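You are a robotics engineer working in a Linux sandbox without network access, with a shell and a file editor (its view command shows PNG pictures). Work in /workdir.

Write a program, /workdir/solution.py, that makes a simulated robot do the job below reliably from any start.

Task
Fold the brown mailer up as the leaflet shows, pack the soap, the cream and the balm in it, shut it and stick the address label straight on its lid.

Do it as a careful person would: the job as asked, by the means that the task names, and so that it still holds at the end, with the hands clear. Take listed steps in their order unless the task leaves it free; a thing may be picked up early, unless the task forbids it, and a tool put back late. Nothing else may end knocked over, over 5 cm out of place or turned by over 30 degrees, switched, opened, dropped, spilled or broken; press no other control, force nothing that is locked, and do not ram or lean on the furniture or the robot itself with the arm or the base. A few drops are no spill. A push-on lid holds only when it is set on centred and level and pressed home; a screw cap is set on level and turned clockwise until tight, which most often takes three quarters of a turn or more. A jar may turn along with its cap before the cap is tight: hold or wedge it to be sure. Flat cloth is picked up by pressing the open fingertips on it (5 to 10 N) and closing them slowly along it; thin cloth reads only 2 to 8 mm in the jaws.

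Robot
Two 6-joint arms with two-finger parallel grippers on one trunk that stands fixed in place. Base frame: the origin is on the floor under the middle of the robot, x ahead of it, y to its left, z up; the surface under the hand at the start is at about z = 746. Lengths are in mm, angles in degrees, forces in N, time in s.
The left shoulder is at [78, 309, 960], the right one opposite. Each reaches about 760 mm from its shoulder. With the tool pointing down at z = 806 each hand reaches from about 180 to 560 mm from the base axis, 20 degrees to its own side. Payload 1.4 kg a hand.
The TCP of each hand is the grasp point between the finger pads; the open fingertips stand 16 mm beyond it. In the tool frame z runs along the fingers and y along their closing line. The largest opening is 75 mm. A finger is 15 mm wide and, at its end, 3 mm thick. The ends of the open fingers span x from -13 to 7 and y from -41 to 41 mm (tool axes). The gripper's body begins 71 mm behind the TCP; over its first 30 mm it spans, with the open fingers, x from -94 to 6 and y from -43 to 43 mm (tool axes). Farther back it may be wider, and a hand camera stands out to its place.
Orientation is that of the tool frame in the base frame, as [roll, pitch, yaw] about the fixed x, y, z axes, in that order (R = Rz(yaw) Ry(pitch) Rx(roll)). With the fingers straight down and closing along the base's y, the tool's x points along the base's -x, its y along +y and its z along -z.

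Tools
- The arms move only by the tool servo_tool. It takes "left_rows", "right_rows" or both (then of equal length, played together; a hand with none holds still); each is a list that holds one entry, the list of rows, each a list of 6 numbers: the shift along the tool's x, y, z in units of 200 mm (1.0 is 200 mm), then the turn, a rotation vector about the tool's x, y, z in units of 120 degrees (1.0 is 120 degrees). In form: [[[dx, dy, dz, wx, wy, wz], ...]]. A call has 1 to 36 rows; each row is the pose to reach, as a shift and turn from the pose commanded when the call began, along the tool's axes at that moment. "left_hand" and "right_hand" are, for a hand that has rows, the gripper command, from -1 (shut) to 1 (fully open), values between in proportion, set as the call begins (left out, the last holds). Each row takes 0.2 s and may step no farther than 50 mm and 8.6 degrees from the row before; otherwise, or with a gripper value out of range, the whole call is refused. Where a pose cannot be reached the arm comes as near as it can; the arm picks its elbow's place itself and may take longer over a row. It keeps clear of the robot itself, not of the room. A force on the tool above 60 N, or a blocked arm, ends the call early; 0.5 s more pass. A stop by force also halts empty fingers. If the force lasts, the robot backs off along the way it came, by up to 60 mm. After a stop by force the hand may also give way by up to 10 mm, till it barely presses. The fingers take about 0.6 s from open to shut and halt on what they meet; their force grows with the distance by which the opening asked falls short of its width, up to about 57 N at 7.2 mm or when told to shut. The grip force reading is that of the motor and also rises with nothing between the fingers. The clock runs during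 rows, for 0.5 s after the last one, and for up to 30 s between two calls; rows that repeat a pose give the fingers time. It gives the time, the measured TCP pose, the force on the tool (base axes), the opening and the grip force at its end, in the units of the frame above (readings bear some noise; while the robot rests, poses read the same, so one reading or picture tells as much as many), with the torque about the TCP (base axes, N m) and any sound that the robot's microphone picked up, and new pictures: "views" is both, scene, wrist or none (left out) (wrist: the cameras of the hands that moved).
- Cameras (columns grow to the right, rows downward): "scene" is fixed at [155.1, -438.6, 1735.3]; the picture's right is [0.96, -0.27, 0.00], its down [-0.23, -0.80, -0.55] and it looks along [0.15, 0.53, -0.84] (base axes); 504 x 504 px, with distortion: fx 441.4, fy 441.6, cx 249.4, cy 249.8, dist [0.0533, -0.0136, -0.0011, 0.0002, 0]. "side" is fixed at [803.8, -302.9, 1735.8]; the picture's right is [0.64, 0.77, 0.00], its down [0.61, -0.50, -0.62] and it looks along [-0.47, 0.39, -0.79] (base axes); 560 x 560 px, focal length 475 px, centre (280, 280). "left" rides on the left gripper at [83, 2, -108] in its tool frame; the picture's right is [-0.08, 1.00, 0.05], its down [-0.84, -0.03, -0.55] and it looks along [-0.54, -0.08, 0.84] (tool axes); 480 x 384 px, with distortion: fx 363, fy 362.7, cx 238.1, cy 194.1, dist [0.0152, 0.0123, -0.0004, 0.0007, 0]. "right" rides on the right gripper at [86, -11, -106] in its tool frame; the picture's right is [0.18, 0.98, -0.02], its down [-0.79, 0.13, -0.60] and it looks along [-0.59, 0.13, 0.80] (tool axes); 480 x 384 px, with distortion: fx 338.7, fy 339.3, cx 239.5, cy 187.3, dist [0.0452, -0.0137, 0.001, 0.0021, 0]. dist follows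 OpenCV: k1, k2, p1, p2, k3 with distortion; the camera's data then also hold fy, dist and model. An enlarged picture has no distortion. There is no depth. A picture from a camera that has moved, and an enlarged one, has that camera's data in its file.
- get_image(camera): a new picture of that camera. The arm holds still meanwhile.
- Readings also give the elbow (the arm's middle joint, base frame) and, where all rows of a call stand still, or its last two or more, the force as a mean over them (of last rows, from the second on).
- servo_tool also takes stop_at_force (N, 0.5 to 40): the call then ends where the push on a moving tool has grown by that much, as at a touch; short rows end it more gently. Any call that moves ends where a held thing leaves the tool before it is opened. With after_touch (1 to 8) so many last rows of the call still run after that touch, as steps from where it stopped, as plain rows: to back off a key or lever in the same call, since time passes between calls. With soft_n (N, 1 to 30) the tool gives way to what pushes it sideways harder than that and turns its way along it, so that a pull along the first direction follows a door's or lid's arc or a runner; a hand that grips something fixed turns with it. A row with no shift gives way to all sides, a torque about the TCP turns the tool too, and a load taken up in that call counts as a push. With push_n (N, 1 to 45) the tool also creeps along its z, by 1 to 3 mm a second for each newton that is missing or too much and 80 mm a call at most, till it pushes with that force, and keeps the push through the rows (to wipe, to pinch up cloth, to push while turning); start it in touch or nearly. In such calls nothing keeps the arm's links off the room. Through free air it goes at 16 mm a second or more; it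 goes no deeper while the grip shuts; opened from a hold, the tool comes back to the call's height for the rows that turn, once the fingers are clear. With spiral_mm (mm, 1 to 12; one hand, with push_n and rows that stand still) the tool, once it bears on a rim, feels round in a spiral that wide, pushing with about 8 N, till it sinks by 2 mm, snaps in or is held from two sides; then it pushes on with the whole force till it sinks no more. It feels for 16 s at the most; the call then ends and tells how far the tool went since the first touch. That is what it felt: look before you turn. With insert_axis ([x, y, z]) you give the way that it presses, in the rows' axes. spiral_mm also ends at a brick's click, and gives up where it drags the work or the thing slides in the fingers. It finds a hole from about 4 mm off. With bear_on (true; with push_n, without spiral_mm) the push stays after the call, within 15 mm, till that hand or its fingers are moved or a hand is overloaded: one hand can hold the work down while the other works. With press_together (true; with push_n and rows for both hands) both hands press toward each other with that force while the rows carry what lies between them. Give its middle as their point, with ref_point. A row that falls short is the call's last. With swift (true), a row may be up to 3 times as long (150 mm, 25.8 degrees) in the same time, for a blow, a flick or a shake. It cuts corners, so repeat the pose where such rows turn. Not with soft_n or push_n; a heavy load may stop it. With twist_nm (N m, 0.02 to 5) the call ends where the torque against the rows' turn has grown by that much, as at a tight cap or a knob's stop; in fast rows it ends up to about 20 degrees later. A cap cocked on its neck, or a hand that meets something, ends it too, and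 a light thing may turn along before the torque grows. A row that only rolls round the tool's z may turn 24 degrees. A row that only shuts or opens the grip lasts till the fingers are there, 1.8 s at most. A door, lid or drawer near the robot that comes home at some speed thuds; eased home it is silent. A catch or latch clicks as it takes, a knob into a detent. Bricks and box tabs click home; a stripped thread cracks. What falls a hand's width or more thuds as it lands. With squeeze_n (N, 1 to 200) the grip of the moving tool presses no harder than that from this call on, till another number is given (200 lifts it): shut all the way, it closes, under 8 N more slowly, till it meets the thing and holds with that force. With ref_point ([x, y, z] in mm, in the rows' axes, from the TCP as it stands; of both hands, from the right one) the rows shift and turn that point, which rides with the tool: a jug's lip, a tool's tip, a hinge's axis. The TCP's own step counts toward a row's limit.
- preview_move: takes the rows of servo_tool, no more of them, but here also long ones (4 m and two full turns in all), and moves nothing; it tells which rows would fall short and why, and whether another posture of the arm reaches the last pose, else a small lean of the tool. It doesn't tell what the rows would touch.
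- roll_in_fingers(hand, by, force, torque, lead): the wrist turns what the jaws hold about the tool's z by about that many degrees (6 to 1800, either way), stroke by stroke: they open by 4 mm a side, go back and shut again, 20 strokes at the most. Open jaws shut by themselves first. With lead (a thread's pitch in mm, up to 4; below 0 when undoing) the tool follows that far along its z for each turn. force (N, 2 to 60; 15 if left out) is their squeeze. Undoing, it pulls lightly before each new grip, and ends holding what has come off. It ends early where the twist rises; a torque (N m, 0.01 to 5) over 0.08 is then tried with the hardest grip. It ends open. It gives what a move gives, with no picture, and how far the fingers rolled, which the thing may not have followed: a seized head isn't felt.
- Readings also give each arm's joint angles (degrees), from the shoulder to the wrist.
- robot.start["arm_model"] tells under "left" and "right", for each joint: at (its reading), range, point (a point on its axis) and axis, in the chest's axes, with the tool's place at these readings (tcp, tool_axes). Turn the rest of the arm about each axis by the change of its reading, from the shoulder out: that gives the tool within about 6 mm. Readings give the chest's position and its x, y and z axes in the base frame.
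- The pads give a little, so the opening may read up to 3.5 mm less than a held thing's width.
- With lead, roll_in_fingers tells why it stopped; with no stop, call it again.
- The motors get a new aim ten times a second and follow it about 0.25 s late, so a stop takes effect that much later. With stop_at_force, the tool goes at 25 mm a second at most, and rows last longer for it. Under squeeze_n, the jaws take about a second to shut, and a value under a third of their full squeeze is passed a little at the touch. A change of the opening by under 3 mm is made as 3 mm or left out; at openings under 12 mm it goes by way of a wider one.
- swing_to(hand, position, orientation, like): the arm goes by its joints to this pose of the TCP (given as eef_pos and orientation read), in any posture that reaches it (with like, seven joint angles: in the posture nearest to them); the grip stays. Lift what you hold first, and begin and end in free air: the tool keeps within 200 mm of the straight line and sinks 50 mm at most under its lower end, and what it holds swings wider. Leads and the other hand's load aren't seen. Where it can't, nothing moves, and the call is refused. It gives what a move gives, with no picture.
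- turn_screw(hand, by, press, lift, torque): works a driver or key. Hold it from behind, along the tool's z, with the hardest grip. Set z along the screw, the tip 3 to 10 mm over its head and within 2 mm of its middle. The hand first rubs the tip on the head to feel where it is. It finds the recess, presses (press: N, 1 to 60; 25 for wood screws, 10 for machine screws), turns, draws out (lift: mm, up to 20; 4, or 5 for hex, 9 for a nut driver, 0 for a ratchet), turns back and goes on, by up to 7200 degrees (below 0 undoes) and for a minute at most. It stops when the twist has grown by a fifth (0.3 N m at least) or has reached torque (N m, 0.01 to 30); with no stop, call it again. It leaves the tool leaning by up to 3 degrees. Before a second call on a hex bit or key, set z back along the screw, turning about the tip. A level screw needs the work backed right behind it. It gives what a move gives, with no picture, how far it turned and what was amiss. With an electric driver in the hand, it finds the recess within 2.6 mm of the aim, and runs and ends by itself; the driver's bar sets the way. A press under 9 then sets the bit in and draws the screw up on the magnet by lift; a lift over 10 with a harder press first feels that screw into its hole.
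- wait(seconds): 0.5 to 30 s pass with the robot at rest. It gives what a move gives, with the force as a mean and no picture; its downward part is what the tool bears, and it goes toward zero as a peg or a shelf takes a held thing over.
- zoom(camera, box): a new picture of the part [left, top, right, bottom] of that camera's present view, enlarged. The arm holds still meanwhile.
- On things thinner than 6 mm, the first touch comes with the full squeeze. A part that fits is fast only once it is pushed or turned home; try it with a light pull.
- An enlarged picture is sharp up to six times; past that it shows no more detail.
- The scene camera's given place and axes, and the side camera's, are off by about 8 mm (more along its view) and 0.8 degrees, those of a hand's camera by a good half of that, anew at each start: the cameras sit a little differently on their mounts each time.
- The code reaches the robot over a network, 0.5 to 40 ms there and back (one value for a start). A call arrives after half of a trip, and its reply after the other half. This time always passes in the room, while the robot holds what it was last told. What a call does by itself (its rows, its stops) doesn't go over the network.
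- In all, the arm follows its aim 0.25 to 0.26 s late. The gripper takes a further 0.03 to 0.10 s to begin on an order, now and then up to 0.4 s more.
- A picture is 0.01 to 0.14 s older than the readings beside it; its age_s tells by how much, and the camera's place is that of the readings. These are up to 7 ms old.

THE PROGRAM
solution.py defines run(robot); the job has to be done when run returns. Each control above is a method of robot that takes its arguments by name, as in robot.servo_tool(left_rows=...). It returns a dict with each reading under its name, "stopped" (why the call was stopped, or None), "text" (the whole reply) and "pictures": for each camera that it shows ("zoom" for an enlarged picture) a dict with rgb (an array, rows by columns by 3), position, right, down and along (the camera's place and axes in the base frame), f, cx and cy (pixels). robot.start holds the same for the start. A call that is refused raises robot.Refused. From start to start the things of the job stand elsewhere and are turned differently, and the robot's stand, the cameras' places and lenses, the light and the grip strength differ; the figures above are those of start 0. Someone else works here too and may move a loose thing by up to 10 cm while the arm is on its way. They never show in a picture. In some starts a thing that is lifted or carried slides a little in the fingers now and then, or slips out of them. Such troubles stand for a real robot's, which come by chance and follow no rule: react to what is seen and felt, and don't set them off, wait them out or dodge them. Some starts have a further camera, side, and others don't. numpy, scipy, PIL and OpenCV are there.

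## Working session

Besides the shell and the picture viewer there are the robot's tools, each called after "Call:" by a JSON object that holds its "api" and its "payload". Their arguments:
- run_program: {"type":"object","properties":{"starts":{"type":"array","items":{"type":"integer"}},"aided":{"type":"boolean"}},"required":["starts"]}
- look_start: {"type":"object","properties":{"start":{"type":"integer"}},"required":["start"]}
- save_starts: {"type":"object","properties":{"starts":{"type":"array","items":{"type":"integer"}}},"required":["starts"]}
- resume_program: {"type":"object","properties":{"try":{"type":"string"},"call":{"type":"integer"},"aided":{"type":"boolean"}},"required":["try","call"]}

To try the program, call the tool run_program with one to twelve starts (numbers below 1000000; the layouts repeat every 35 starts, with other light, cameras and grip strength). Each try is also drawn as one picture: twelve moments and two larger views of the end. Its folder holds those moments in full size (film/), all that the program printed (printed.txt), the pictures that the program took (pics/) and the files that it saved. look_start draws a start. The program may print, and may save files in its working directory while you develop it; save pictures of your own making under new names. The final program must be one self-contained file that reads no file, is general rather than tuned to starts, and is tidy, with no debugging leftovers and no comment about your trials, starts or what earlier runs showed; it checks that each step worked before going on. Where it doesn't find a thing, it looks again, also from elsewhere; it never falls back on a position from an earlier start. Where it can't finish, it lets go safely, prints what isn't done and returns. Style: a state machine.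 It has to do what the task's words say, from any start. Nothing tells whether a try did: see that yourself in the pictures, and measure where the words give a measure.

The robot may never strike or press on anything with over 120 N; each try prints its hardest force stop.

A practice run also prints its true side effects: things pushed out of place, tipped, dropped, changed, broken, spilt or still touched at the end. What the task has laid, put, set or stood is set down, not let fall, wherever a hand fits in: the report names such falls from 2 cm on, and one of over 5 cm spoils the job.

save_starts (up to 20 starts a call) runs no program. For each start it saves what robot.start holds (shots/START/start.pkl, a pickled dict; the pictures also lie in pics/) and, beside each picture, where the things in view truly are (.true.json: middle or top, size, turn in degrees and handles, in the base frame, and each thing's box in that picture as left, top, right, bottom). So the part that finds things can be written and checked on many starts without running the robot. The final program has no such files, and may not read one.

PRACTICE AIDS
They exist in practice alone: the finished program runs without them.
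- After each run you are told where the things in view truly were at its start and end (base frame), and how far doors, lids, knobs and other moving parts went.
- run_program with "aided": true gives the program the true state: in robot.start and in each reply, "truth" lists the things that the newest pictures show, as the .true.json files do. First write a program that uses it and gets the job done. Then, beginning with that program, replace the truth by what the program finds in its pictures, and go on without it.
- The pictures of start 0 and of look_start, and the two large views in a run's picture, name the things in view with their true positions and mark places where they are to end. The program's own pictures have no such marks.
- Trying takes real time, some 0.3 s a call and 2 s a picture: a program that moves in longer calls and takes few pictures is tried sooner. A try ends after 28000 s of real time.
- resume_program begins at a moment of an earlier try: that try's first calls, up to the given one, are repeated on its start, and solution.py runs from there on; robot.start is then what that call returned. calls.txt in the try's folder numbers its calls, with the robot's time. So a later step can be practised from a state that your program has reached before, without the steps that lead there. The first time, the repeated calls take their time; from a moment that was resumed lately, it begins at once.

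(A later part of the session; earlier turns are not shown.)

Call:
{"api": "run_program", "payload": {"starts": [250,251,252,253,254,255,256,257,258,259,260,261]}}

```text
start 250: the program ran to its end; ended at 1105 s after 566 calls; force stops 0; side effects: none; picture: runs/101_start250/film.png
truly, at the start (base frame, mm): brown mailer middle [454.0, -28.0, 748.0], turned -118.0 degrees; soap middle [484.0, 465.0, 762.0], turned -137.0 degrees; brown mailer inside top [457.0, -30.0, 749.0], turned -118.0 degrees; cream middle [535.0, 386.0, 762.0], turned 77.0 degrees; balm middle [593.0, 345.0, 762.0], turned -102.0 degrees; address label middle [472.0, -374.0, 822.0], turned -99.0 degrees; label feeder middle [497.0, -378.0, 784.0], turned -99.0 degrees; brown mailer right inner wall middle [361.0, -204.0, 748.0], turned to 0.0 degrees (shut 90.0, open 0.0); teal t-shirt middle [414.0, -637.0, 783.0], its own corners (two of the hem, then the upper outer ends) [[420.0, -716.0, 748.0], [403.0, -644.0, 748.0], [502.0, -580.0, 748.0], [336.0, -698.0, 748.0]], the middle of its top edge [419.0, -553.0, 751.0], 19% lying open; brown mailer right wall top middle [377.0, -174.0, 748.0], turned to 0.0 degrees (shut 90.0, open 0.0); brown mailer right outer wall middle [393.0, -143.0, 748.0], turned to -0.0 degrees (shut 90.0, open 0.0); right drawer of the table middle [464.0, -335.0, 652.0], slid to 0.0 (shut 0.0, open 310.0); brown mailer right back ear middle [474.0, -174.0, 748.0], turned to 0.0 degrees (shut 90.0, open 0.0); brown mailer right front ear middle [321.0, -93.0, 748.0], turned to -0.0 degrees (shut 90.0, open 0.0); brown mailer right lid wing middle [557.0, -207.0, 748.0], turned to 0.0 degrees (shut 90.0, open 0.0); washcloth middle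 [619.0, -581.0, 768.0], its own corners [[612.0, -629.0, 749.0], [675.0, -536.0, 749.0], [582.0, -563.0, 786.0], [532.0, -658.0, 749.0]], 28% lying open
truly, at the end (base frame, mm): brown mailer middle [445.0, 8.0, 748.0], turned -91.0 degrees; soap middle [437.0, 11.0, 778.0], turned 89.0 degrees; cream middle [466.0, 9.0, 758.0], turned -92.0 degrees; balm middle [423.0, 9.0, 759.0], turned 89.0 degrees; address label middle [447.0, 10.0, 811.0], turned -90.0 degrees; label feeder middle [497.0, -378.0, 784.0], turned -99.0 degrees; teal t-shirt middle [414.0, -637.0, 783.0], its own corners (two of the hem, then the upper outer ends) [[420.0, -716.0, 748.0], [403.0, -644.0, 748.0], [502.0, -580.0, 748.0], [336.0, -698.0, 748.0]], the middle of its top edge [419.0, -553.0, 751.0], 19% lying open; order board middle [549.0, 399.0, 750.0], turned 30.0 degrees; left drawer of the table middle [361.0, 258.0, 652.0], slid to 50.0 (shut 0.0, open 310.0); right drawer of the table middle [464.0, -335.0, 652.0], slid to 0.0 (shut 0.0, open 310.0); brown mailer left front ear middle [414.0, 104.0, 778.0], turned to 89.5 degrees (shut 90.0, open 0.0); brown mailer left wall top middle [446.0, 103.0, 812.0], turned to 80.2 degrees (shut 90.0, open 0.0); brown mailer right wall top middle [444.0, -87.0, 812.0], turned to 81.0 degrees (shut 90.0, open 0.0); brown mailer right front ear middle [412.0, -86.0, 778.0], turned to 89.5 degrees (shut 90.0, open 0.0); brown mailer left outer wall middle [446.0, 107.0, 780.0], turned to 89.6 degrees (shut 90.0, open 0.0); brown mailer left inner wall middle [446.0, 100.0, 781.0], turned to 99.0 degrees (shut 90.0, open 0.0)
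truly, parts that move: brown mailer right inner wall turns from 90 (shut) to 0 (open) degrees: 0 at the start, -0.4 to 108.7 on the way, 98.3 at the end; brown mailer right wall top turns from 90 (shut) to 0 (open) degrees: 0 at the start, 0 to 98.9 on the way, 81 at the end; brown mailer right outer wall turns from 90 (shut) to 0 (open) degrees: -0 at the start, -0.4 to 90.5 on the way, 89.6 at the end; right drawer of the table slides from 0 (shut) to 310 (open) mm: 0 at the start, 0 to 0 on the way, 0 at the end; brown mailer right back ear turns from 90 (shut) to 0 (open) degrees: 0 at the start, -29.6 to 162.5 on the way, 89.5 at the end; brown mailer right front ear turns from 90 (shut) to 0 (open) degrees: -0 at the start, -38 to 162.2 on the way, 89.5 at the end; brown mailer right lid wing turns from 90 (shut) to 0 (open) degrees: 0 at the start, 0 to 163.8 on the way, 93.7 at the end; left drawer of the table slides from 0 (shut) to 310 (open) mm: 50 at the start, 50 to 50 on the way, 50 at the end
The mailer is packed, shut and labelled.

start 251: the program ran to its end; ended at 1073 s after 562 calls; force stops 0; side effects: none; picture: runs/101_start251/film.png
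truly, at the start (base frame, mm): brown mailer middle [447.0, 0.0, 745.0], turned -82.0 degrees; soap middle [569.0, 359.0, 758.0], turned 129.0 degrees; brown mailer inside top [451.0, 0.0, 746.0], turned -82.0 degrees; cream middle [650.0, 372.0, 758.0], turned -35.0 degrees; balm middle [702.0, 407.0, 758.0], turned -22.0 degrees; address label middle [470.0, -373.0, 818.0], turned -108.0 degrees; label feeder middle [495.0, -381.0, 781.0], turned -108.0 degrees; teal t-shirt middle [398.0, -611.0, 780.0], its own corners (two of the hem, then the upper outer ends) [[390.0, -690.0, 745.0], [386.0, -616.0, 745.0], [495.0, -570.0, 744.0], [311.0, -658.0, 744.0]], the middle of its top edge [418.0, -529.0, 748.0], 19% lying open; brown mailer right inner wall middle [474.0, -197.0, 745.0], turned to 0.0 degrees (shut 90.0, open 0.0); right drawer of the table middle [458.0, -319.0, 648.0], slid to 40.2 (shut 0.0, open 310.0); brown mailer right front ear middle [377.0, -131.0, 745.0], turned to -0.0 degrees (shut 90.0, open 0.0); brown mailer right wall top middle [469.0, -163.0, 745.0], turned to 0.0 degrees (shut 90.0, open 0.0); brown mailer right outer wall middle [464.0, -129.0, 745.0], turned to -0.0 degrees (shut 90.0, open 0.0); washcloth middle [609.0, -590.0, 765.0], its own corners [[594.0, -637.0, 746.0], [673.0, -556.0, 746.0], [576.0, -567.0, 782.0], [510.0, -652.0, 746.0]], 28% lying open
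truly, at the end (base frame, mm): brown mailer middle [391.0, 17.0, 745.0], turned -90.0 degrees; soap middle [378.0, 13.0, 774.0], turned 92.0 degrees; brown mailer inside top [395.0, 17.0, 746.0], turned -90.0 degrees; cream middle [406.0, 15.0, 755.0], turned -88.0 degrees; balm middle [366.0, 7.0, 755.0], turned -90.0 degrees; address label middle [393.0, 11.0, 807.0], turned -90.0 degrees; teal t-shirt middle [398.0, -611.0, 780.0], its own corners (two of the hem, then the upper outer ends) [[390.0, -690.0, 745.0], [386.0, -616.0, 745.0], [495.0, -570.0, 744.0], [311.0, -658.0, 744.0]], the middle of its top edge [418.0, -529.0, 748.0], 19% lying open; label feeder middle [495.0, -381.0, 781.0], turned -108.0 degrees; brown mailer left wall top middle [391.0, 112.0, 808.0], turned to 80.7 degrees (shut 90.0, open 0.0); brown mailer left front ear middle [359.0, 112.0, 775.0], turned to 89.5 degrees (shut 90.0, open 0.0); brown mailer left outer wall middle [391.0, 116.0, 776.0], turned to 89.6 degrees (shut 90.0, open 0.0); brown mailer left inner wall middle [391.0, 108.0, 778.0], turned to 98.5 degrees (shut 90.0, open 0.0); brown mailer left lid wing middle [392.0, 102.0, 782.0], turned to 96.0 degrees (shut 90.0, open 0.0); right drawer of the table middle [458.0, -319.0, 648.0], slid to 40.2 (shut 0.0, open 310.0); brown mailer left back ear middle [422.0, 112.0, 774.0], turned to 89.5 degrees (shut 90.0, open 0.0); brown mailer right wall top middle [391.0, -78.0, 808.0], turned to 81.1 degrees (shut 90.0, open 0.0)
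truly, parts that move: brown mailer right inner wall turns from 90 (shut) to 0 (open) degrees: 0 at the start, -0.4 to 109.2 on the way, 98.2 at the end; right drawer of the table slides from 0 (shut) to 310 (open) mm: 40.2 at the start, 40.2 to 40.2 on the way, 40.2 at the end; brown mailer right front ear turns from 90 (shut) to 0 (open) degrees: -0 at the start, -27.4 to 165 on the way, 89.5 at the end; brown mailer right wall top turns from 90 (shut) to 0 (open) degrees: 0 at the start, 0 to 98.8 on the way, 81.1 at the end; brown mailer right outer wall turns from 90 (shut) to 0 (open) degrees: -0 at the start, -0.1 to 90.6 on the way, 89.6 at the end; brown mailer left inner wall turns from 90 (shut) to 0 (open) degrees: 0 at the start, 0 to 106.3 on the way, 98.5 at the end; brown mailer left wall top turns from 90 (shut) to 0 (open) degrees: 0 at the start, 0 to 98.7 on the way, 80.7 at the end; brown mailer left front ear turns from 90 (shut) to 0 (open) degrees: -0 at the start, -27.4 to 163.7 on the way, 89.5 at the end
The mailer is packed, shut and labelled.

start 252: the program ran to its end; ended at 1143 s after 599 calls; force stops 0; side effects: none; picture: runs/101_start252/film.png
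truly, at the start (base frame, mm): brown mailer middle [338.0, -87.0, 744.0], turned -82.0 degrees; soap middle [574.0, 407.0, 758.0], turned 59.0 degrees; brown mailer inside top [342.0, -87.0, 745.0], turned -82.0 degrees; cream middle [481.0, 402.0, 757.0], turned 84.0 degrees; balm middle [409.0, 370.0, 758.0], turned 106.0 degrees; address label middle [435.0, -372.0, 817.0], turned -70.0 degrees; brown mailer left inner wall middle [312.0, 110.0, 744.0], turned to 0.0 degrees (shut 90.0, open 0.0); brown mailer left wall top middle [316.0, 76.0, 744.0], turned to 0.0 degrees (shut 90.0, open 0.0); brown mailer left outer wall middle [321.0, 41.0, 744.0], turned to -0.0 degrees (shut 90.0, open 0.0); brown mailer left back ear middle [408.0, 43.0, 744.0], turned to 0.0 degrees (shut 90.0, open 0.0); brown mailer front wall middle [251.0, -99.0, 744.0], turned to 0.0 degrees (shut 90.0, open 0.0); brown mailer left front ear middle [236.0, 20.0, 744.0], turned to -0.0 degrees (shut 90.0, open 0.0); brown mailer left lid wing middle [497.0, 45.0, 744.0], turned to 0.0 degrees (shut 90.0, open 0.0); brown mailer right front ear middle [269.0, -218.0, 744.0], turned to -0.0 degrees (shut 90.0, open 0.0); brown mailer right outer wall middle [356.0, -216.0, 744.0], turned to -0.0 degrees (shut 90.0, open 0.0); brown mailer back wall middle [426.0, -76.0, 744.0], turned to -0.0 degrees (shut 90.0, open 0.0)
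truly, at the end (base frame, mm): brown mailer middle [430.0, 0.0, 744.0], turned -67.0 degrees; soap middle [416.0, -8.0, 774.0], turned -63.0 degrees; cream middle [444.0, 4.0, 754.0], turned -66.0 degrees; balm middle [409.0, -8.0, 755.0], turned 115.0 degrees; address label middle [432.0, 1.0, 806.0], turned -67.0 degrees; label feeder middle [459.0, -363.0, 780.0], turned -70.0 degrees; teal t-shirt middle [387.0, -606.0, 779.0], its own corners (two of the hem, then the upper outer ends) [[393.0, -685.0, 744.0], [376.0, -613.0, 744.0], [476.0, -549.0, 743.0], [309.0, -666.0, 743.0]], the middle of its top edge [393.0, -521.0, 747.0], 19% lying open; order board middle [489.0, 405.0, 745.0], turned -75.0 degrees; left drawer of the table middle [387.0, 294.0, 647.0], slid to 0.0 (shut 0.0, open 310.0); right drawer of the table middle [438.0, -304.0, 647.0], slid to 0.0 (shut 0.0, open 310.0); brown mailer left wall top middle [394.0, 88.0, 808.0], turned to 76.9 degrees (shut 90.0, open 0.0); brown mailer right front ear middle [438.0, -100.0, 774.0], turned to 89.5 degrees (shut 90.0, open 0.0); washcloth middle [592.0, -550.0, 764.0], its own corners [[585.0, -598.0, 745.0], [649.0, -505.0, 745.0], [556.0, -532.0, 781.0], [505.0, -627.0, 745.0]], 28% lying open; brown mailer left outer wall middle [392.0, 91.0, 775.0], turned to 89.7 degrees (shut 90.0, open 0.0); brown mailer right wall top middle [467.0, -88.0, 807.0], turned to 80.0 degrees (shut 90.0, open 0.0); brown mailer left front ear middle [364.0, 75.0, 774.0], turned to 89.5 degrees (shut 90.0, open 0.0)
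truly, parts that move: brown mailer left inner wall turns from 90 (shut) to 0 (open) degrees: 0 at the start, 0 to 112.5 on the way, 102.3 at the end; brown mailer left wall top turns from 90 (shut) to 0 (open) degrees: 0 at the start, 0 to 79.9 on the way, 76.9 at the end; brown mailer left outer wall turns from 90 (shut) to 0 (open) degrees: -0 at the start, -0 to 90.6 on the way, 89.7 at the end; brown mailer left back ear turns from 90 (shut) to 0 (open) degrees: 0 at the start, -63 to 165.6 on the way, 89.5 at the end; brown mailer front wall turns from 90 (shut) to 0 (open) degrees: 0 at the start, 0 to 156.9 on the way, 89.4 at the end; brown mailer left front ear turns from 90 (shut) to 0 (open) degrees: -0 at the start, -60.8 to 164.8 on the way, 89.5 at the end; brown mailer left lid wing turns from 90 (shut) to 0 (open) degrees: 0 at the start, 0 to 163.8 on the way, 93.6 at the end; brown mailer right front ear turns from 90 (shut) to 0 (open) degrees: -0 at the start, -60.8 to 164.1 on the way, 89.5 at the end
The mailer is packed, shut and labelled.

start 253: the program ran to its end; ended at 1174 s after 606 calls; force stops 0; side effects: order balm broken; picture: runs/101_start253/film.png
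truly, at the start (base frame, mm): brown mailer middle [409.0, -53.0, 744.0], turned -147.0 degrees; soap middle [398.0, 415.0, 758.0], turned -61.0 degrees; brown mailer inside top [411.0, -56.0, 745.0], turned -147.0 degrees; cream middle [438.0, 340.0, 756.0], turned 11.0 degrees; balm middle [492.0, 249.0, 757.0], turned 167.0 degrees; address label middle [342.0, -453.0, 817.0], turned -77.0 degrees; label feeder middle [367.0, -447.0, 780.0], turned -77.0 degrees; brown mailer right lid wing middle [411.0, -259.0, 744.0], turned to 0.0 degrees (shut 90.0, open 0.0); teal t-shirt middle [302.0, -684.0, 779.0], its own corners (two of the hem, then the upper outer ends) [[297.0, -763.0, 744.0], [290.0, -689.0, 744.0], [398.0, -640.0, 743.0], [217.0, -733.0, 743.0]], the middle of its top edge [320.0, -601.0, 747.0], 19% lying open; brown mailer right back ear middle [355.0, -190.0, 744.0], turned to 0.0 degrees (shut 90.0, open 0.0); brown mailer right inner wall middle [242.0, -160.0, 744.0], turned to 0.0 degrees (shut 90.0, open 0.0); brown mailer right wall top middle [270.0, -142.0, 744.0], turned to 0.0 degrees (shut 90.0, open 0.0); brown mailer right outer wall middle [300.0, -123.0, 744.0], turned to -0.0 degrees (shut 90.0, open 0.0); brown mailer tuck flap middle [548.0, -269.0, 744.0], turned to -0.0 degrees (shut 90.0, open 0.0); order board middle [455.0, 339.0, 745.0], turned 25.0 degrees; washcloth middle [513.0, -657.0, 764.0], its own corners [[499.0, -704.0, 745.0], [576.0, -621.0, 745.0], [480.0, -635.0, 781.0], [416.0, -722.0, 745.0]], 28% lying open
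truly, at the end (base frame, mm): brown mailer middle [416.0, 19.0, 744.0], turned -62.0 degrees; soap middle [407.0, 17.0, 773.0], turned -62.0 degrees; brown mailer inside top [420.0, 21.0, 745.0], turned -62.0 degrees; cream middle [427.0, 25.0, 754.0], turned -61.0 degrees; balm middle [396.0, 10.0, 755.0], turned 118.0 degrees; address label middle [417.0, 17.0, 807.0], turned -63.0 degrees; label feeder middle [367.0, -447.0, 780.0], turned -77.0 degrees; order board middle [455.0, 339.0, 745.0], turned 25.0 degrees; teal t-shirt middle [302.0, -684.0, 779.0], its own corners (two of the hem, then the upper outer ends) [[297.0, -763.0, 744.0], [290.0, -689.0, 744.0], [398.0, -640.0, 743.0], [217.0, -733.0, 743.0]], the middle of its top edge [320.0, -601.0, 747.0], 19% lying open; brown mailer left wall top middle [372.0, 103.0, 807.0], turned to 80.9 degrees (shut 90.0, open 0.0); brown mailer left outer wall middle [371.0, 106.0, 775.0], turned to 89.6 degrees (shut 90.0, open 0.0); brown mailer left back ear middle [399.0, 117.0, 773.0], turned to 89.5 degrees (shut 90.0, open 0.0); brown mailer left inner wall middle [374.0, 100.0, 777.0], turned to 98.3 degrees (shut 90.0, open 0.0); brown mailer left front ear middle [344.0, 88.0, 774.0], turned to 89.5 degrees (shut 90.0, open 0.0); brown mailer left lid wing middle [378.0, 94.0, 781.0], turned to 95.4 degrees (shut 90.0, open 0.0); washcloth middle [513.0, -657.0, 764.0], its own corners [[499.0, -704.0, 745.0], [576.0, -621.0, 745.0], [480.0, -635.0, 781.0], [416.0, -722.0, 745.0]], 28% lying open
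truly, parts that move: brown mailer right lid wing turns from 90 (shut) to 0 (open) degrees: 0 at the start, 0 to 163.1 on the way, 92.8 at the end; brown mailer right back ear turns from 90 (shut) to 0 (open) degrees: 0 at the start, -34.6 to 167.3 on the way, 89.5 at the end; brown mailer right inner wall turns from 90 (shut) to 0 (open) degrees: 0 at the start, -0.3 to 111.1 on the way, 98.7 at the end; brown mailer right wall top turns from 90 (shut) to 0 (open) degrees: 0 at the start, 0 to 98.7 on the way, 80.5 at the end; brown mailer right outer wall turns from 90 (shut) to 0 (open) degrees: -0 at the start, -0 to 90.6 on the way, 89.6 at the end; brown mailer tuck flap turns from 90 (shut) to 0 (open) degrees: -0 at the start, -0.9 to 117.6 on the way, 88.3 at the end; brown mailer lid turns from 90 (shut) to 0 (open) degrees: -0 at the start, -6.5 to 91.5 on the way, 91.3 at the end; brown mailer back wall turns from 90 (shut) to 0 (open) degrees: -0 at the start, -0.4 to 149.7 on the way, 91.1 at the end
stow balm: the balm has slipped out of the fingers
Not done: the carton of the balm has been dented

start 254: the program ran to its end; ended at 1094 s after 569 calls; force stops 0; side effects: none; picture: runs/101_start254/film.png
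truly, at the start (base frame, mm): brown mailer middle [346.0, -138.0, 741.0], turned -103.0 degrees; soap middle [507.0, 378.0, 755.0], turned 142.0 degrees; brown mailer inside top [350.0, -138.0, 743.0], turned -103.0 degrees; cream middle [496.0, 276.0, 755.0], turned -72.0 degrees; balm middle [528.0, 192.0, 755.0], turned 170.0 degrees; address label middle [367.0, -465.0, 815.0], turned -87.0 degrees; brown mailer front wall middle [261.0, -118.0, 741.0], turned to 0.0 degrees (shut 90.0, open 0.0); brown mailer right front ear middle [235.0, -235.0, 741.0], turned to -0.0 degrees (shut 90.0, open 0.0); brown mailer right outer wall middle [317.0, -264.0, 741.0], turned to -0.0 degrees (shut 90.0, open 0.0); brown mailer back wall middle [432.0, -157.0, 741.0], turned to -0.0 degrees (shut 90.0, open 0.0); brown mailer right wall top middle [309.0, -298.0, 741.0], turned to 0.0 degrees (shut 90.0, open 0.0); brown mailer left front ear middle [289.0, -1.0, 741.0], turned to -0.0 degrees (shut 90.0, open 0.0); brown mailer left outer wall middle [376.0, -11.0, 741.0], turned to -0.0 degrees (shut 90.0, open 0.0); brown mailer right back ear middle [404.0, -274.0, 741.0], turned to 0.0 degrees (shut 90.0, open 0.0); brown mailer right inner wall middle [302.0, -332.0, 741.0], turned to 0.0 degrees (shut 90.0, open 0.0); brown mailer left wall top middle [383.0, 23.0, 741.0], turned to 0.0 degrees (shut 90.0, open 0.0)
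truly, at the end (base frame, mm): brown mailer middle [408.0, 17.0, 741.0], turned -64.0 degrees; soap middle [399.0, 14.0, 771.0], turned 122.0 degrees; brown mailer inside top [411.0, 19.0, 743.0], turned -64.0 degrees; cream middle [420.0, 23.0, 752.0], turned -61.0 degrees; balm middle [386.0, 4.0, 752.0], turned 118.0 degrees; address label middle [409.0, 16.0, 805.0], turned -63.0 degrees; label feeder middle [393.0, -464.0, 777.0], turned -87.0 degrees; teal t-shirt middle [278.0, -693.0, 777.0], its own corners (two of the hem, then the upper outer ends) [[268.0, -771.0, 742.0], [265.0, -698.0, 741.0], [376.0, -655.0, 741.0], [189.0, -736.0, 741.0]], the middle of its top edge [301.0, -611.0, 745.0], 19% lying open; right drawer of the table middle [388.0, -408.0, 645.0], slid to 0.0 (shut 0.0, open 310.0); order board middle [509.0, 276.0, 743.0], turned 3.0 degrees; brown mailer left wall top middle [365.0, 102.0, 805.0], turned to 80.5 degrees (shut 90.0, open 0.0); brown mailer left outer wall middle [364.0, 105.0, 773.0], turned to 89.6 degrees (shut 90.0, open 0.0); brown mailer left back ear middle [393.0, 116.0, 771.0], turned to 89.5 degrees (shut 90.0, open 0.0); brown mailer left inner wall middle [367.0, 99.0, 775.0], turned to 98.8 degrees (shut 90.0, open 0.0); brown mailer left front ear middle [337.0, 88.0, 772.0], turned to 89.5 degrees (shut 90.0, open 0.0); brown mailer left lid wing middle [371.0, 93.0, 779.0], turned to 95.7 degrees (shut 90.0, open 0.0)
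truly, parts that move: brown mailer front wall turns from 90 (shut) to 0 (open) degrees: 0 at the start, 0 to 145.5 on the way, 89.6 at the end; brown mailer right front ear turns from 90 (shut) to 0 (open) degrees: -0 at the start, -20.8 to 164 on the way, 89.5 at the end; brown mailer right outer wall turns from 90 (shut) to 0 (open) degrees: -0 at the start, -0.1 to 90.5 on the way, 89.6 at the end; brown mailer back wall turns from 90 (shut) to 0 (open) degrees: -0 at the start, -0.3 to 150.5 on the way, 90.8 at the end; brown mailer right wall top turns from 90 (shut) to 0 (open) degrees: 0 at the start, 0 to 98.7 on the way, 81 at the end; brown mailer left front ear turns from 90 (shut) to 0 (open) degrees: -0 at the start, -20.8 to 162.2 on the way, 89.5 at the end; brown mailer left outer wall turns from 90 (shut) to 0 (open) degrees: -0 at the start, -0 to 90.6 on the way, 89.6 at the end; brown mailer right back ear turns from 90 (shut) to 0 (open) degrees: 0 at the start, -37 to 160.9 on the way, 89.5 at the end
The mailer is packed, shut and labelled.

start 255: the program ran to its end; ended at 1055 s after 618 calls; force stops 0; side effects: none; picture: runs/101_start255/film.png
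truly, at the start (base frame, mm): brown mailer middle [422.0, -1.0, 751.0], turned -112.0 degrees; soap middle [493.0, 435.0, 766.0], turned 11.0 degrees; brown mailer inside top [425.0, -3.0, 753.0], turned -112.0 degrees; cream middle [423.0, 391.0, 766.0], turned 89.0 degrees; balm middle [370.0, 365.0, 765.0], turned 113.0 degrees; address label middle [482.0, -319.0, 825.0], turned -103.0 degrees; brown mailer left front ear middle [386.0, 142.0, 751.0], turned to -0.0 degrees (shut 90.0, open 0.0); order board middle [419.0, 405.0, 753.0], turned -60.0 degrees; label feeder middle [507.0, -325.0, 787.0], turned -103.0 degrees; teal t-shirt middle [446.0, -582.0, 787.0], its own corners (two of the hem, then the upper outer ends) [[451.0, -661.0, 752.0], [435.0, -589.0, 751.0], [535.0, -526.0, 751.0], [367.0, -641.0, 751.0]], the middle of its top edge [453.0, -497.0, 755.0], 19% lying open; brown mailer left inner wall middle [496.0, 184.0, 751.0], turned to 0.0 degrees (shut 90.0, open 0.0); brown mailer left wall top middle [483.0, 152.0, 751.0], turned to 0.0 degrees (shut 90.0, open 0.0); brown mailer right inner wall middle [348.0, -186.0, 751.0], turned to 0.0 degrees (shut 90.0, open 0.0); brown mailer left outer wall middle [470.0, 120.0, 751.0], turned to -0.0 degrees (shut 90.0, open 0.0); brown mailer front wall middle [340.0, 31.0, 751.0], turned to 0.0 degrees (shut 90.0, open 0.0); brown mailer right wall top middle [360.0, -154.0, 751.0], turned to 0.0 degrees (shut 90.0, open 0.0)
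truly, at the end (base frame, mm): brown mailer middle [430.0, 41.0, 751.0], turned -89.0 degrees; soap middle [493.0, 435.0, 766.0], turned 11.0 degrees; brown mailer inside top [434.0, 41.0, 753.0], turned -89.0 degrees; cream middle [423.0, 391.0, 766.0], turned 89.0 degrees; balm middle [370.0, 365.0, 765.0], turned 113.0 degrees; address label middle [482.0, -319.0, 825.0], turned -103.0 degrees; order board middle [419.0, 405.0, 753.0], turned -60.0 degrees; teal t-shirt middle [446.0, -582.0, 787.0], its own corners (two of the hem, then the upper outer ends) [[451.0, -661.0, 752.0], [435.0, -589.0, 751.0], [535.0, -526.0, 751.0], [367.0, -641.0, 751.0]], the middle of its top edge [453.0, -497.0, 755.0], 19% lying open; label feeder middle [507.0, -325.0, 787.0], turned -103.0 degrees; brown mailer left wall top middle [427.0, 178.0, 805.0], turned to 38.6 degrees (shut 90.0, open 0.0); brown mailer left inner wall middle [428.0, 148.0, 817.0], turned to 72.4 degrees (shut 90.0, open 0.0); brown mailer left outer wall middle [428.0, 159.0, 776.0], turned to 51.8 degrees (shut 90.0, open 0.0); brown mailer left front ear middle [397.0, 135.0, 782.0], turned to 89.6 degrees (shut 90.0, open 0.0); brown mailer left lid wing middle [496.0, 153.0, 869.0], turned to 2.3 degrees (shut 90.0, open 0.0); brown mailer right inner wall middle [435.0, -158.0, 753.0], turned to 0.7 degrees (shut 90.0, open 0.0); brown mailer left back ear middle [463.0, 137.0, 784.0], turned to 88.5 degrees (shut 90.0, open 0.0)
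truly, parts that move: brown mailer left front ear turns from 90 (shut) to 0 (open) degrees: -0 at the start, -37.4 to 165.2 on the way, 89.6 at the end; brown mailer left inner wall turns from 90 (shut) to 0 (open) degrees: 0 at the start, 0 to 121.1 on the way, 72.4 at the end; brown mailer left wall top turns from 90 (shut) to 0 (open) degrees: 0 at the start, 0 to 69.7 on the way, 38.6 at the end; brown mailer right inner wall turns from 90 (shut) to 0 (open) degrees: 0 at the start, 0 to 0.8 on the way, 0.7 at the end; brown mailer left outer wall turns from 90 (shut) to 0 (open) degrees: -0 at the start, -0 to 90.6 on the way, 51.8 at the end; brown mailer front wall turns from 90 (shut) to 0 (open) degrees: 0 at the start, -0.2 to 150.6 on the way, 89.6 at the end; brown mailer right wall top turns from 90 (shut) to 0 (open) degrees: 0 at the start, 0 to 1.1 on the way, 0.9 at the end; brown mailer right outer wall turns from 90 (shut) to 0 (open) degrees: -0 at the start, -0.1 to 5.1 on the way, 0.2 at the end
roll left: the tabs of the left wall did not click home
roll left: the tabs of the left wall did not click home
roll left: the tabs of the left wall did not click home
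roll left: the tabs of the left wall did not click home
roll left: the tabs of the left wall did not click home
roll left: the tabs of the left wall did not click home
Not done: the step 'roll left' and all that follows it

start 256: the program ran to its end; ended at 1110 s after 566 calls; force stops 0; side effects: none; picture: runs/101_start256/film.png
truly, at the start (base frame, mm): brown mailer middle [422.0, 157.0, 752.0], turned -119.0 degrees; soap middle [383.0, 454.0, 765.0], turned 90.0 degrees; brown mailer inside top [426.0, 155.0, 753.0], turned -119.0 degrees; cream middle [475.0, 484.0, 766.0], turned -91.0 degrees; balm middle [542.0, 491.0, 765.0], turned 98.0 degrees; address label middle [353.0, -322.0, 825.0], turned -90.0 degrees; label feeder middle [379.0, -322.0, 788.0], turned -90.0 degrees; teal t-shirt middle [341.0, -556.0, 787.0], its own corners (two of the hem, then the upper outer ends) [[341.0, -635.0, 752.0], [329.0, -562.0, 751.0], [433.0, -506.0, 751.0], [259.0, -611.0, 751.0]], the middle of its top edge [353.0, -472.0, 755.0], 19% lying open; right drawer of the table middle [368.0, -259.0, 655.0], slid to 45.2 (shut 0.0, open 310.0); washcloth middle [549.0, -515.0, 772.0], its own corners [[539.0, -563.0, 753.0], [609.0, -474.0, 753.0], [514.0, -494.0, 789.0], [457.0, -586.0, 753.0]], 28% lying open; order board middle [461.0, 479.0, 753.0], turned 114.0 degrees; brown mailer right inner wall middle [325.0, -17.0, 752.0], turned to 0.0 degrees (shut 90.0, open 0.0); brown mailer left front ear middle [405.0, 304.0, 752.0], turned to -0.0 degrees (shut 90.0, open 0.0); brown mailer right wall top middle [342.0, 13.0, 752.0], turned to 0.0 degrees (shut 90.0, open 0.0); brown mailer right back ear middle [439.0, 10.0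, 752.0], turned to 0.0 degrees (shut 90.0, open 0.0); brown mailer front wall middle [346.0, 199.0, 752.0], turned to 0.0 degrees (shut 90.0, open 0.0)
truly, at the end (base frame, mm): brown mailer middle [402.0, 8.0, 752.0], turned -93.0 degrees; soap middle [398.0, 8.0, 780.0], turned -93.0 degrees; brown mailer inside top [406.0, 8.0, 753.0], turned -93.0 degrees; cream middle [418.0, 7.0, 762.0], turned 86.0 degrees; balm middle [380.0, 9.0, 762.0], turned -93.0 degrees; address label middle [402.0, 7.0, 815.0], turned -94.0 degrees; teal t-shirt middle [341.0, -556.0, 787.0], its own corners (two of the hem, then the upper outer ends) [[341.0, -635.0, 752.0], [329.0, -562.0, 751.0], [433.0, -506.0, 751.0], [259.0, -611.0, 751.0]], the middle of its top edge [353.0, -472.0, 755.0], 19% lying open; label feeder middle [380.0, -322.0, 788.0], turned -90.0 degrees; order board middle [460.0, 479.0, 753.0], turned 114.0 degrees; washcloth middle [549.0, -515.0, 772.0], its own corners [[539.0, -563.0, 753.0], [609.0, -474.0, 753.0], [514.0, -494.0, 789.0], [457.0, -586.0, 753.0]], 28% lying open; brown mailer left wall top middle [406.0, 103.0, 815.0], turned to 81.3 degrees (shut 90.0, open 0.0); right drawer of the table middle [368.0, -259.0, 655.0], slid to 45.2 (shut 0.0, open 310.0); brown mailer left front ear middle [375.0, 105.0, 782.0], turned to 89.5 degrees (shut 90.0, open 0.0); brown mailer left outer wall middle [406.0, 107.0, 783.0], turned to 89.6 degrees (shut 90.0, open 0.0); brown mailer left inner wall middle [406.0, 100.0, 785.0], turned to 98.0 degrees (shut 90.0, open 0.0); brown mailer left lid wing middle [407.0, 93.0, 789.0], turned to 95.7 degrees (shut 90.0, open 0.0)
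truly, parts that move: right drawer of the table slides from 0 (shut) to 310 (open) mm: 45.2 at the start, 45.2 to 45.2 on the way, 45.2 at the end; brown mailer right inner wall turns from 90 (shut) to 0 (open) degrees: 0 at the start, -0.2 to 110.2 on the way, 100 at the end; brown mailer left front ear turns from 90 (shut) to 0 (open) degrees: -0 at the start, -35.6 to 165.2 on the way, 89.5 at the end; brown mailer right wall top turns from 90 (shut) to 0 (open) degrees: 0 at the start, 0 to 97.9 on the way, 79.2 at the end; brown mailer right back ear turns from 90 (shut) to 0 (open) degrees: 0 at the start, -43.9 to 169 on the way, 89.5 at the end; brown mailer front wall turns from 90 (shut) to 0 (open) degrees: 0 at the start, 0 to 150.2 on the way, 89.5 at the end; brown mailer left outer wall turns from 90 (shut) to 0 (open) degrees: -0 at the start, -0 to 90.6 on the way, 89.6 at the end; brown mailer left wall top turns from 90 (shut) to 0 (open) degrees: 0 at the start, 0 to 98.6 on the way, 81.3 at the end
The mailer is packed, shut and labelled.

start 257: the program ran to its end; ended at 1130 s after 575 calls; force stops 0; side effects: none; picture: runs/101_start257/film.png
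truly, at the start (base frame, mm): brown mailer middle [456.0, -34.0, 748.0], turned -69.0 degrees; soap middle [529.0, 409.0, 762.0], turned 45.0 degrees; brown mailer inside top [459.0, -32.0, 749.0], turned -69.0 degrees; cream middle [531.0, 305.0, 761.0], turned 13.0 degrees; balm middle [562.0, 228.0, 762.0], turned 23.0 degrees; address label middle [506.0, -427.0, 822.0], turned -80.0 degrees; label feeder middle [532.0, -423.0, 784.0], turned -80.0 degrees; teal t-shirt middle [445.0, -668.0, 783.0], its own corners (two of the hem, then the upper outer ends) [[446.0, -747.0, 748.0], [434.0, -674.0, 748.0], [537.0, -617.0, 747.0], [363.0, -723.0, 747.0]], the middle of its top edge [456.0, -584.0, 751.0], 19% lying open; brown mailer right front ear middle [417.0, -177.0, 748.0], turned to -0.0 degrees (shut 90.0, open 0.0); brown mailer right inner wall middle [526.0, -220.0, 748.0], turned to 0.0 degrees (shut 90.0, open 0.0); order board middle [555.0, 323.0, 749.0], turned 10.0 degrees; brown mailer right wall top middle [514.0, -188.0, 748.0], turned to 0.0 degrees (shut 90.0, open 0.0); brown mailer left inner wall middle [385.0, 153.0, 748.0], turned to 0.0 degrees (shut 90.0, open 0.0); right drawer of the table middle [515.0, -370.0, 651.0], slid to 0.0 (shut 0.0, open 310.0); brown mailer right outer wall middle [501.0, -155.0, 748.0], turned to -0.0 degrees (shut 90.0, open 0.0)
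truly, at the end (base frame, mm): brown mailer middle [412.0, 32.0, 748.0], turned -89.0 degrees; soap middle [402.0, 37.0, 777.0], turned -91.0 degrees; brown mailer inside top [416.0, 32.0, 749.0], turned -89.0 degrees; cream middle [430.0, 32.0, 758.0], turned -91.0 degrees; balm middle [388.0, 36.0, 759.0], turned -92.0 degrees; address label middle [415.0, 32.0, 811.0], turned -89.0 degrees; label feeder middle [532.0, -423.0, 784.0], turned -80.0 degrees; teal t-shirt middle [445.0, -668.0, 783.0], its own corners (two of the hem, then the upper outer ends) [[446.0, -747.0, 748.0], [434.0, -674.0, 748.0], [537.0, -617.0, 747.0], [363.0, -723.0, 747.0]], the middle of its top edge [456.0, -584.0, 751.0], 19% lying open; brown mailer left wall top middle [411.0, 127.0, 811.0], turned to 82.7 degrees (shut 90.0, open 0.0); brown mailer left front ear middle [379.0, 127.0, 778.0], turned to 89.8 degrees (shut 90.0, open 0.0); brown mailer left outer wall middle [411.0, 131.0, 780.0], turned to 89.6 degrees (shut 90.0, open 0.0); order board middle [556.0, 325.0, 749.0], turned 10.0 degrees; brown mailer left inner wall middle [411.0, 124.0, 781.0], turned to 96.6 degrees (shut 90.0, open 0.0); brown mailer left lid wing middle [412.0, 118.0, 785.0], turned to 92.6 degrees (shut 90.0, open 0.0); brown mailer left back ear middle [442.0, 128.0, 778.0], turned to 89.5 degrees (shut 90.0, open 0.0); right drawer of the table middle [515.0, -370.0, 651.0], slid to 0.0 (shut 0.0, open 310.0)
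truly, parts that move: brown mailer right front ear turns from 90 (shut) to 0 (open) degrees: -0 at the start, -27.4 to 164.5 on the way, 89.9 at the end; brown mailer right inner wall turns from 90 (shut) to 0 (open) degrees: 0 at the start, 0 to 110.2 on the way, 97.4 at the end; brown mailer right wall top turns from 90 (shut) to 0 (open) degrees: 0 at the start, -0.4 to 98.8 on the way, 81.9 at the end; brown mailer left inner wall turns from 90 (shut) to 0 (open) degrees: 0 at the start, 0 to 111.4 on the way, 96.6 at the end; right drawer of the table slides from 0 (shut) to 310 (open) mm: 0 at the start, 0 to 0 on the way, 0 at the end; brown mailer right outer wall turns from 90 (shut) to 0 (open) degrees: -0 at the start, -0.7 to 90.6 on the way, 89.6 at the end; brown mailer left wall top turns from 90 (shut) to 0 (open) degrees: 0 at the start, 0 to 98.8 on the way, 82.7 at the end; brown mailer front wall turns from 90 (shut) to 0 (open) degrees: 0 at the start, 0 to 148.9 on the way, 89.4 at the end
The mailer is packed, shut and labelled.

start 258: the program ran to its end; ended at 1157 s after 600 calls; force stops 0; side effects: none; picture: runs/101_start258/film.png
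truly, at the start (base frame, mm): brown mailer middle [460.0, -99.0, 757.0], turned -151.0 degrees; soap middle [492.0, 472.0, 770.0], turned -82.0 degrees; brown mailer inside top [462.0, -103.0, 758.0], turned -151.0 degrees; cream middle [463.0, 401.0, 770.0], turned 163.0 degrees; balm middle [428.0, 335.0, 770.0], turned 60.0 degrees; address label middle [416.0, -419.0, 831.0], turned -75.0 degrees; label feeder middle [441.0, -412.0, 793.0], turned -75.0 degrees; teal t-shirt middle [383.0, -616.0, 792.0], its own corners (two of the hem, then the upper outer ends) [[378.0, -695.0, 757.0], [371.0, -621.0, 757.0], [479.0, -572.0, 756.0], [298.0, -665.0, 756.0]], the middle of its top edge [401.0, -533.0, 760.0], 19% lying open; brown mailer right lid wing middle [448.0, -306.0, 757.0], turned to 0.0 degrees (shut 90.0, open 0.0); brown mailer right back ear middle [396.0, -233.0, 757.0], turned to 0.0 degrees (shut 90.0, open 0.0); brown mailer right inner wall middle [285.0, -195.0, 757.0], turned to 0.0 degrees (shut 90.0, open 0.0); brown mailer right wall top middle [315.0, -179.0, 757.0], turned to -0.0 degrees (shut 90.0, open 0.0); order board middle [463.0, 399.0, 758.0], turned -7.0 degrees; brown mailer right outer wall middle [346.0, -162.0, 757.0], turned to -0.0 degrees (shut 90.0, open 0.0); brown mailer front wall middle [417.0, -22.0, 757.0], turned to 0.0 degrees (shut 90.0, open 0.0); left drawer of the table middle [445.0, 278.0, 660.0], slid to 60.5 (shut 0.0, open 310.0)
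truly, at the end (base frame, mm): brown mailer middle [421.0, 19.0, 757.0], turned -64.0 degrees; soap middle [404.0, 10.0, 785.0], turned 123.0 degrees; cream middle [429.0, 27.0, 767.0], turned 120.0 degrees; balm middle [398.0, 10.0, 767.0], turned -61.0 degrees; address label middle [422.0, 19.0, 820.0], turned -64.0 degrees; label feeder middle [441.0, -412.0, 793.0], turned -75.0 degrees; teal t-shirt middle [383.0, -616.0, 792.0], its own corners (two of the hem, then the upper outer ends) [[378.0, -695.0, 757.0], [371.0, -621.0, 757.0], [479.0, -572.0, 756.0], [298.0, -665.0, 756.0]], the middle of its top edge [401.0, -533.0, 760.0], 19% lying open; order board middle [463.0, 399.0, 758.0], turned -7.0 degrees; brown mailer left wall top middle [380.0, 104.0, 820.0], turned to 81.2 degrees (shut 90.0, open 0.0); right drawer of the table middle [475.0, -324.0, 660.0], slid to 0.0 (shut 0.0, open 310.0); brown mailer left outer wall middle [378.0, 107.0, 789.0], turned to 89.6 degrees (shut 90.0, open 0.0); brown mailer left back ear middle [407.0, 118.0, 787.0], turned to 89.5 degrees (shut 90.0, open 0.0); brown mailer left inner wall middle [381.0, 101.0, 790.0], turned to 98.1 degrees (shut 90.0, open 0.0); brown mailer left front ear middle [351.0, 90.0, 787.0], turned to 89.5 degrees (shut 90.0, open 0.0); left drawer of the table middle [445.0, 278.0, 660.0], slid to 60.5 (shut 0.0, open 310.0); brown mailer left lid wing middle [385.0, 97.0, 794.0], turned to 92.2 degrees (shut 90.0, open 0.0)
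truly, parts that move: brown mailer right lid wing turns from 90 (shut) to 0 (open) degrees: 0 at the start, 0 to 164 on the way, 93.8 at the end; brown mailer right back ear turns from 90 (shut) to 0 (open) degrees: 0 at the start, -34.6 to 160.1 on the way, 89.5 at the end; brown mailer right inner wall turns from 90 (shut) to 0 (open) degrees: 0 at the start, -0.3 to 105.3 on the way, 98.4 at the end; brown mailer right wall top turns from 90 (shut) to 0 (open) degrees: -0 at the start, -0.1 to 98.8 on the way, 80.8 at the end; brown mailer right outer wall turns from 90 (shut) to 0 (open) degrees: -0 at the start, -0 to 90.5 on the way, 89.6 at the end; brown mailer front wall turns from 90 (shut) to 0 (open) degrees: 0 at the start, 0 to 148.3 on the way, 89.3 at the end; left drawer of the table slides from 0 (shut) to 310 (open) mm: 60.5 at the start, 60.5 to 60.5 on the way, 60.5 at the end; right drawer of the table slides from 0 (shut) to 310 (open) mm: 0 at the start, 0 to 0 on the way, 0 at the end
The mailer is packed, shut and labelled.

start 259: the program ran to its end; ended at 1109 s after 572 calls; force stops 0; side effects: none; picture: runs/101_start259/film.png
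truly, at the start (base frame, mm): brown mailer middle [425.0, -149.0, 749.0], turned -77.0 degrees; soap middle [388.0, 312.0, 762.0], turned 88.0 degrees; brown mailer inside top [429.0, -148.0, 750.0], turned -77.0 degrees; cream middle [442.0, 364.0, 762.0], turned -44.0 degrees; balm middle [515.0, 387.0, 763.0], turned 25.0 degrees; address label middle [381.0, -447.0, 823.0], turned -112.0 degrees; brown mailer front wall middle [340.0, -169.0, 749.0], turned to 0.0 degrees (shut 90.0, open 0.0); brown mailer left front ear middle [313.0, -52.0, 749.0], turned to -0.0 degrees (shut 90.0, open 0.0); brown mailer left outer wall middle [395.0, -23.0, 749.0], turned to -0.0 degrees (shut 90.0, open 0.0); brown mailer right front ear middle [369.0, -286.0, 749.0], turned to -0.0 degrees (shut 90.0, open 0.0); brown mailer left wall top middle [387.0, 11.0, 749.0], turned to 0.0 degrees (shut 90.0, open 0.0); brown mailer right outer wall middle [455.0, -276.0, 749.0], turned to -0.0 degrees (shut 90.0, open 0.0); brown mailer left inner wall middle [379.0, 45.0, 749.0], turned to 0.0 degrees (shut 90.0, open 0.0); brown mailer back wall middle [511.0, -129.0, 749.0], turned to -0.0 degrees (shut 90.0, open 0.0); brown mailer left back ear middle [482.0, -12.0, 749.0], turned to 0.0 degrees (shut 90.0, open 0.0); brown mailer right wall top middle [463.0, -309.0, 749.0], turned to 0.0 degrees (shut 90.0, open 0.0)
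truly, at the end (base frame, mm): brown mailer middle [412.0, 15.0, 749.0], turned -91.0 degrees; soap middle [401.0, 17.0, 777.0], turned -88.0 degrees; brown mailer inside top [416.0, 15.0, 750.0], turned -91.0 degrees; cream middle [425.0, 17.0, 759.0], turned -89.0 degrees; balm middle [388.0, 16.0, 759.0], turned -90.0 degrees; address label middle [411.0, 15.0, 812.0], turned -91.0 degrees; label feeder middle [405.0, -456.0, 785.0], turned -112.0 degrees; teal t-shirt middle [292.0, -677.0, 784.0], its own corners (two of the hem, then the upper outer ends) [[285.0, -756.0, 749.0], [280.0, -683.0, 749.0], [388.0, -636.0, 748.0], [205.0, -724.0, 748.0]], the middle of its top edge [311.0, -595.0, 752.0], 19% lying open; order board middle [452.0, 346.0, 751.0], turned 132.0 degrees; brown mailer left wall top middle [413.0, 110.0, 812.0], turned to 81.9 degrees (shut 90.0, open 0.0); brown mailer left front ear middle [381.0, 111.0, 779.0], turned to 89.5 degrees (shut 90.0, open 0.0); washcloth middle [503.0, -655.0, 769.0], its own corners [[488.0, -702.0, 750.0], [566.0, -620.0, 750.0], [470.0, -632.0, 787.0], [405.0, -717.0, 750.0]], 28% lying open; brown mailer left outer wall middle [413.0, 114.0, 781.0], turned to 89.6 degrees (shut 90.0, open 0.0); brown mailer left inner wall middle [413.0, 107.0, 782.0], turned to 97.4 degrees (shut 90.0, open 0.0); brown mailer left lid wing middle [413.0, 100.0, 786.0], turned to 95.5 degrees (shut 90.0, open 0.0); brown mailer right wall top middle [410.0, -80.0, 812.0], turned to 80.7 degrees (shut 90.0, open 0.0)
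truly, parts that move: brown mailer front wall turns from 90 (shut) to 0 (open) degrees: 0 at the start, 0 to 150.7 on the way, 89.3 at the end; brown mailer left front ear turns from 90 (shut) to 0 (open) degrees: -0 at the start, -38.1 to 166.2 on the way, 89.5 at the end; brown mailer left outer wall turns from 90 (shut) to 0 (open) degrees: -0 at the start, -0 to 90.6 on the way, 89.6 at the end; brown mailer right front ear turns from 90 (shut) to 0 (open) degrees: -0 at the start, -38.1 to 164.8 on the way, 89.5 at the end; brown mailer left wall top turns from 90 (shut) to 0 (open) degrees: 0 at the start, 0 to 98.8 on the way, 81.9 at the end; brown mailer right outer wall turns from 90 (shut) to 0 (open) degrees: -0 at the start, -0.1 to 90.5 on the way, 89.6 at the end; brown mailer left inner wall turns from 90 (shut) to 0 (open) degrees: 0 at the start, 0 to 112.8 on the way, 97.4 at the end; brown mailer back wall turns from 90 (shut) to 0 (open) degrees: -0 at the start, -0.4 to 154.8 on the way, 91.1 at the end
wing right: a move of the left hand ended early
The mailer is packed, shut and labelled.

start 260: the program ran to its end; ended at 1112 s after 570 calls; force stops 0; side effects: none; picture: runs/101_start260/film.png
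truly, at the start (base frame, mm): brown mailer middle [475.0, 45.0, 758.0], turned -72.0 degrees; soap middle [484.0, 372.0, 772.0], turned 83.0 degrees; brown mailer inside top [479.0, 46.0, 759.0], turned -72.0 degrees; cream middle [557.0, 443.0, 771.0], turned -29.0 degrees; balm middle [610.0, 507.0, 771.0], turned -12.0 degrees; address label middle [454.0, -439.0, 832.0], turned -91.0 degrees; brown mailer front wall middle [392.0, 18.0, 758.0], turned to 0.0 degrees (shut 90.0, open 0.0); brown mailer right front ear middle [429.0, -96.0, 758.0], turned to -0.0 degrees (shut 90.0, open 0.0); brown mailer left front ear middle [356.0, 133.0, 758.0], turned to -0.0 degrees (shut 90.0, open 0.0); brown mailer right outer wall middle [515.0, -79.0, 758.0], turned to -0.0 degrees (shut 90.0, open 0.0); brown mailer right wall top middle [526.0, -112.0, 758.0], turned to 0.0 degrees (shut 90.0, open 0.0); brown mailer left outer wall middle [436.0, 169.0, 758.0], turned to -0.0 degrees (shut 90.0, open 0.0); brown mailer right inner wall middle [536.0, -145.0, 758.0], turned to 0.0 degrees (shut 90.0, open 0.0); brown mailer left wall top middle [425.0, 202.0, 758.0], turned to 0.0 degrees (shut 90.0, open 0.0); brown mailer back wall middle [559.0, 72.0, 758.0], turned to -0.0 degrees (shut 90.0, open 0.0); brown mailer left inner wall middle [415.0, 235.0, 758.0], turned to 0.0 degrees (shut 90.0, open 0.0)
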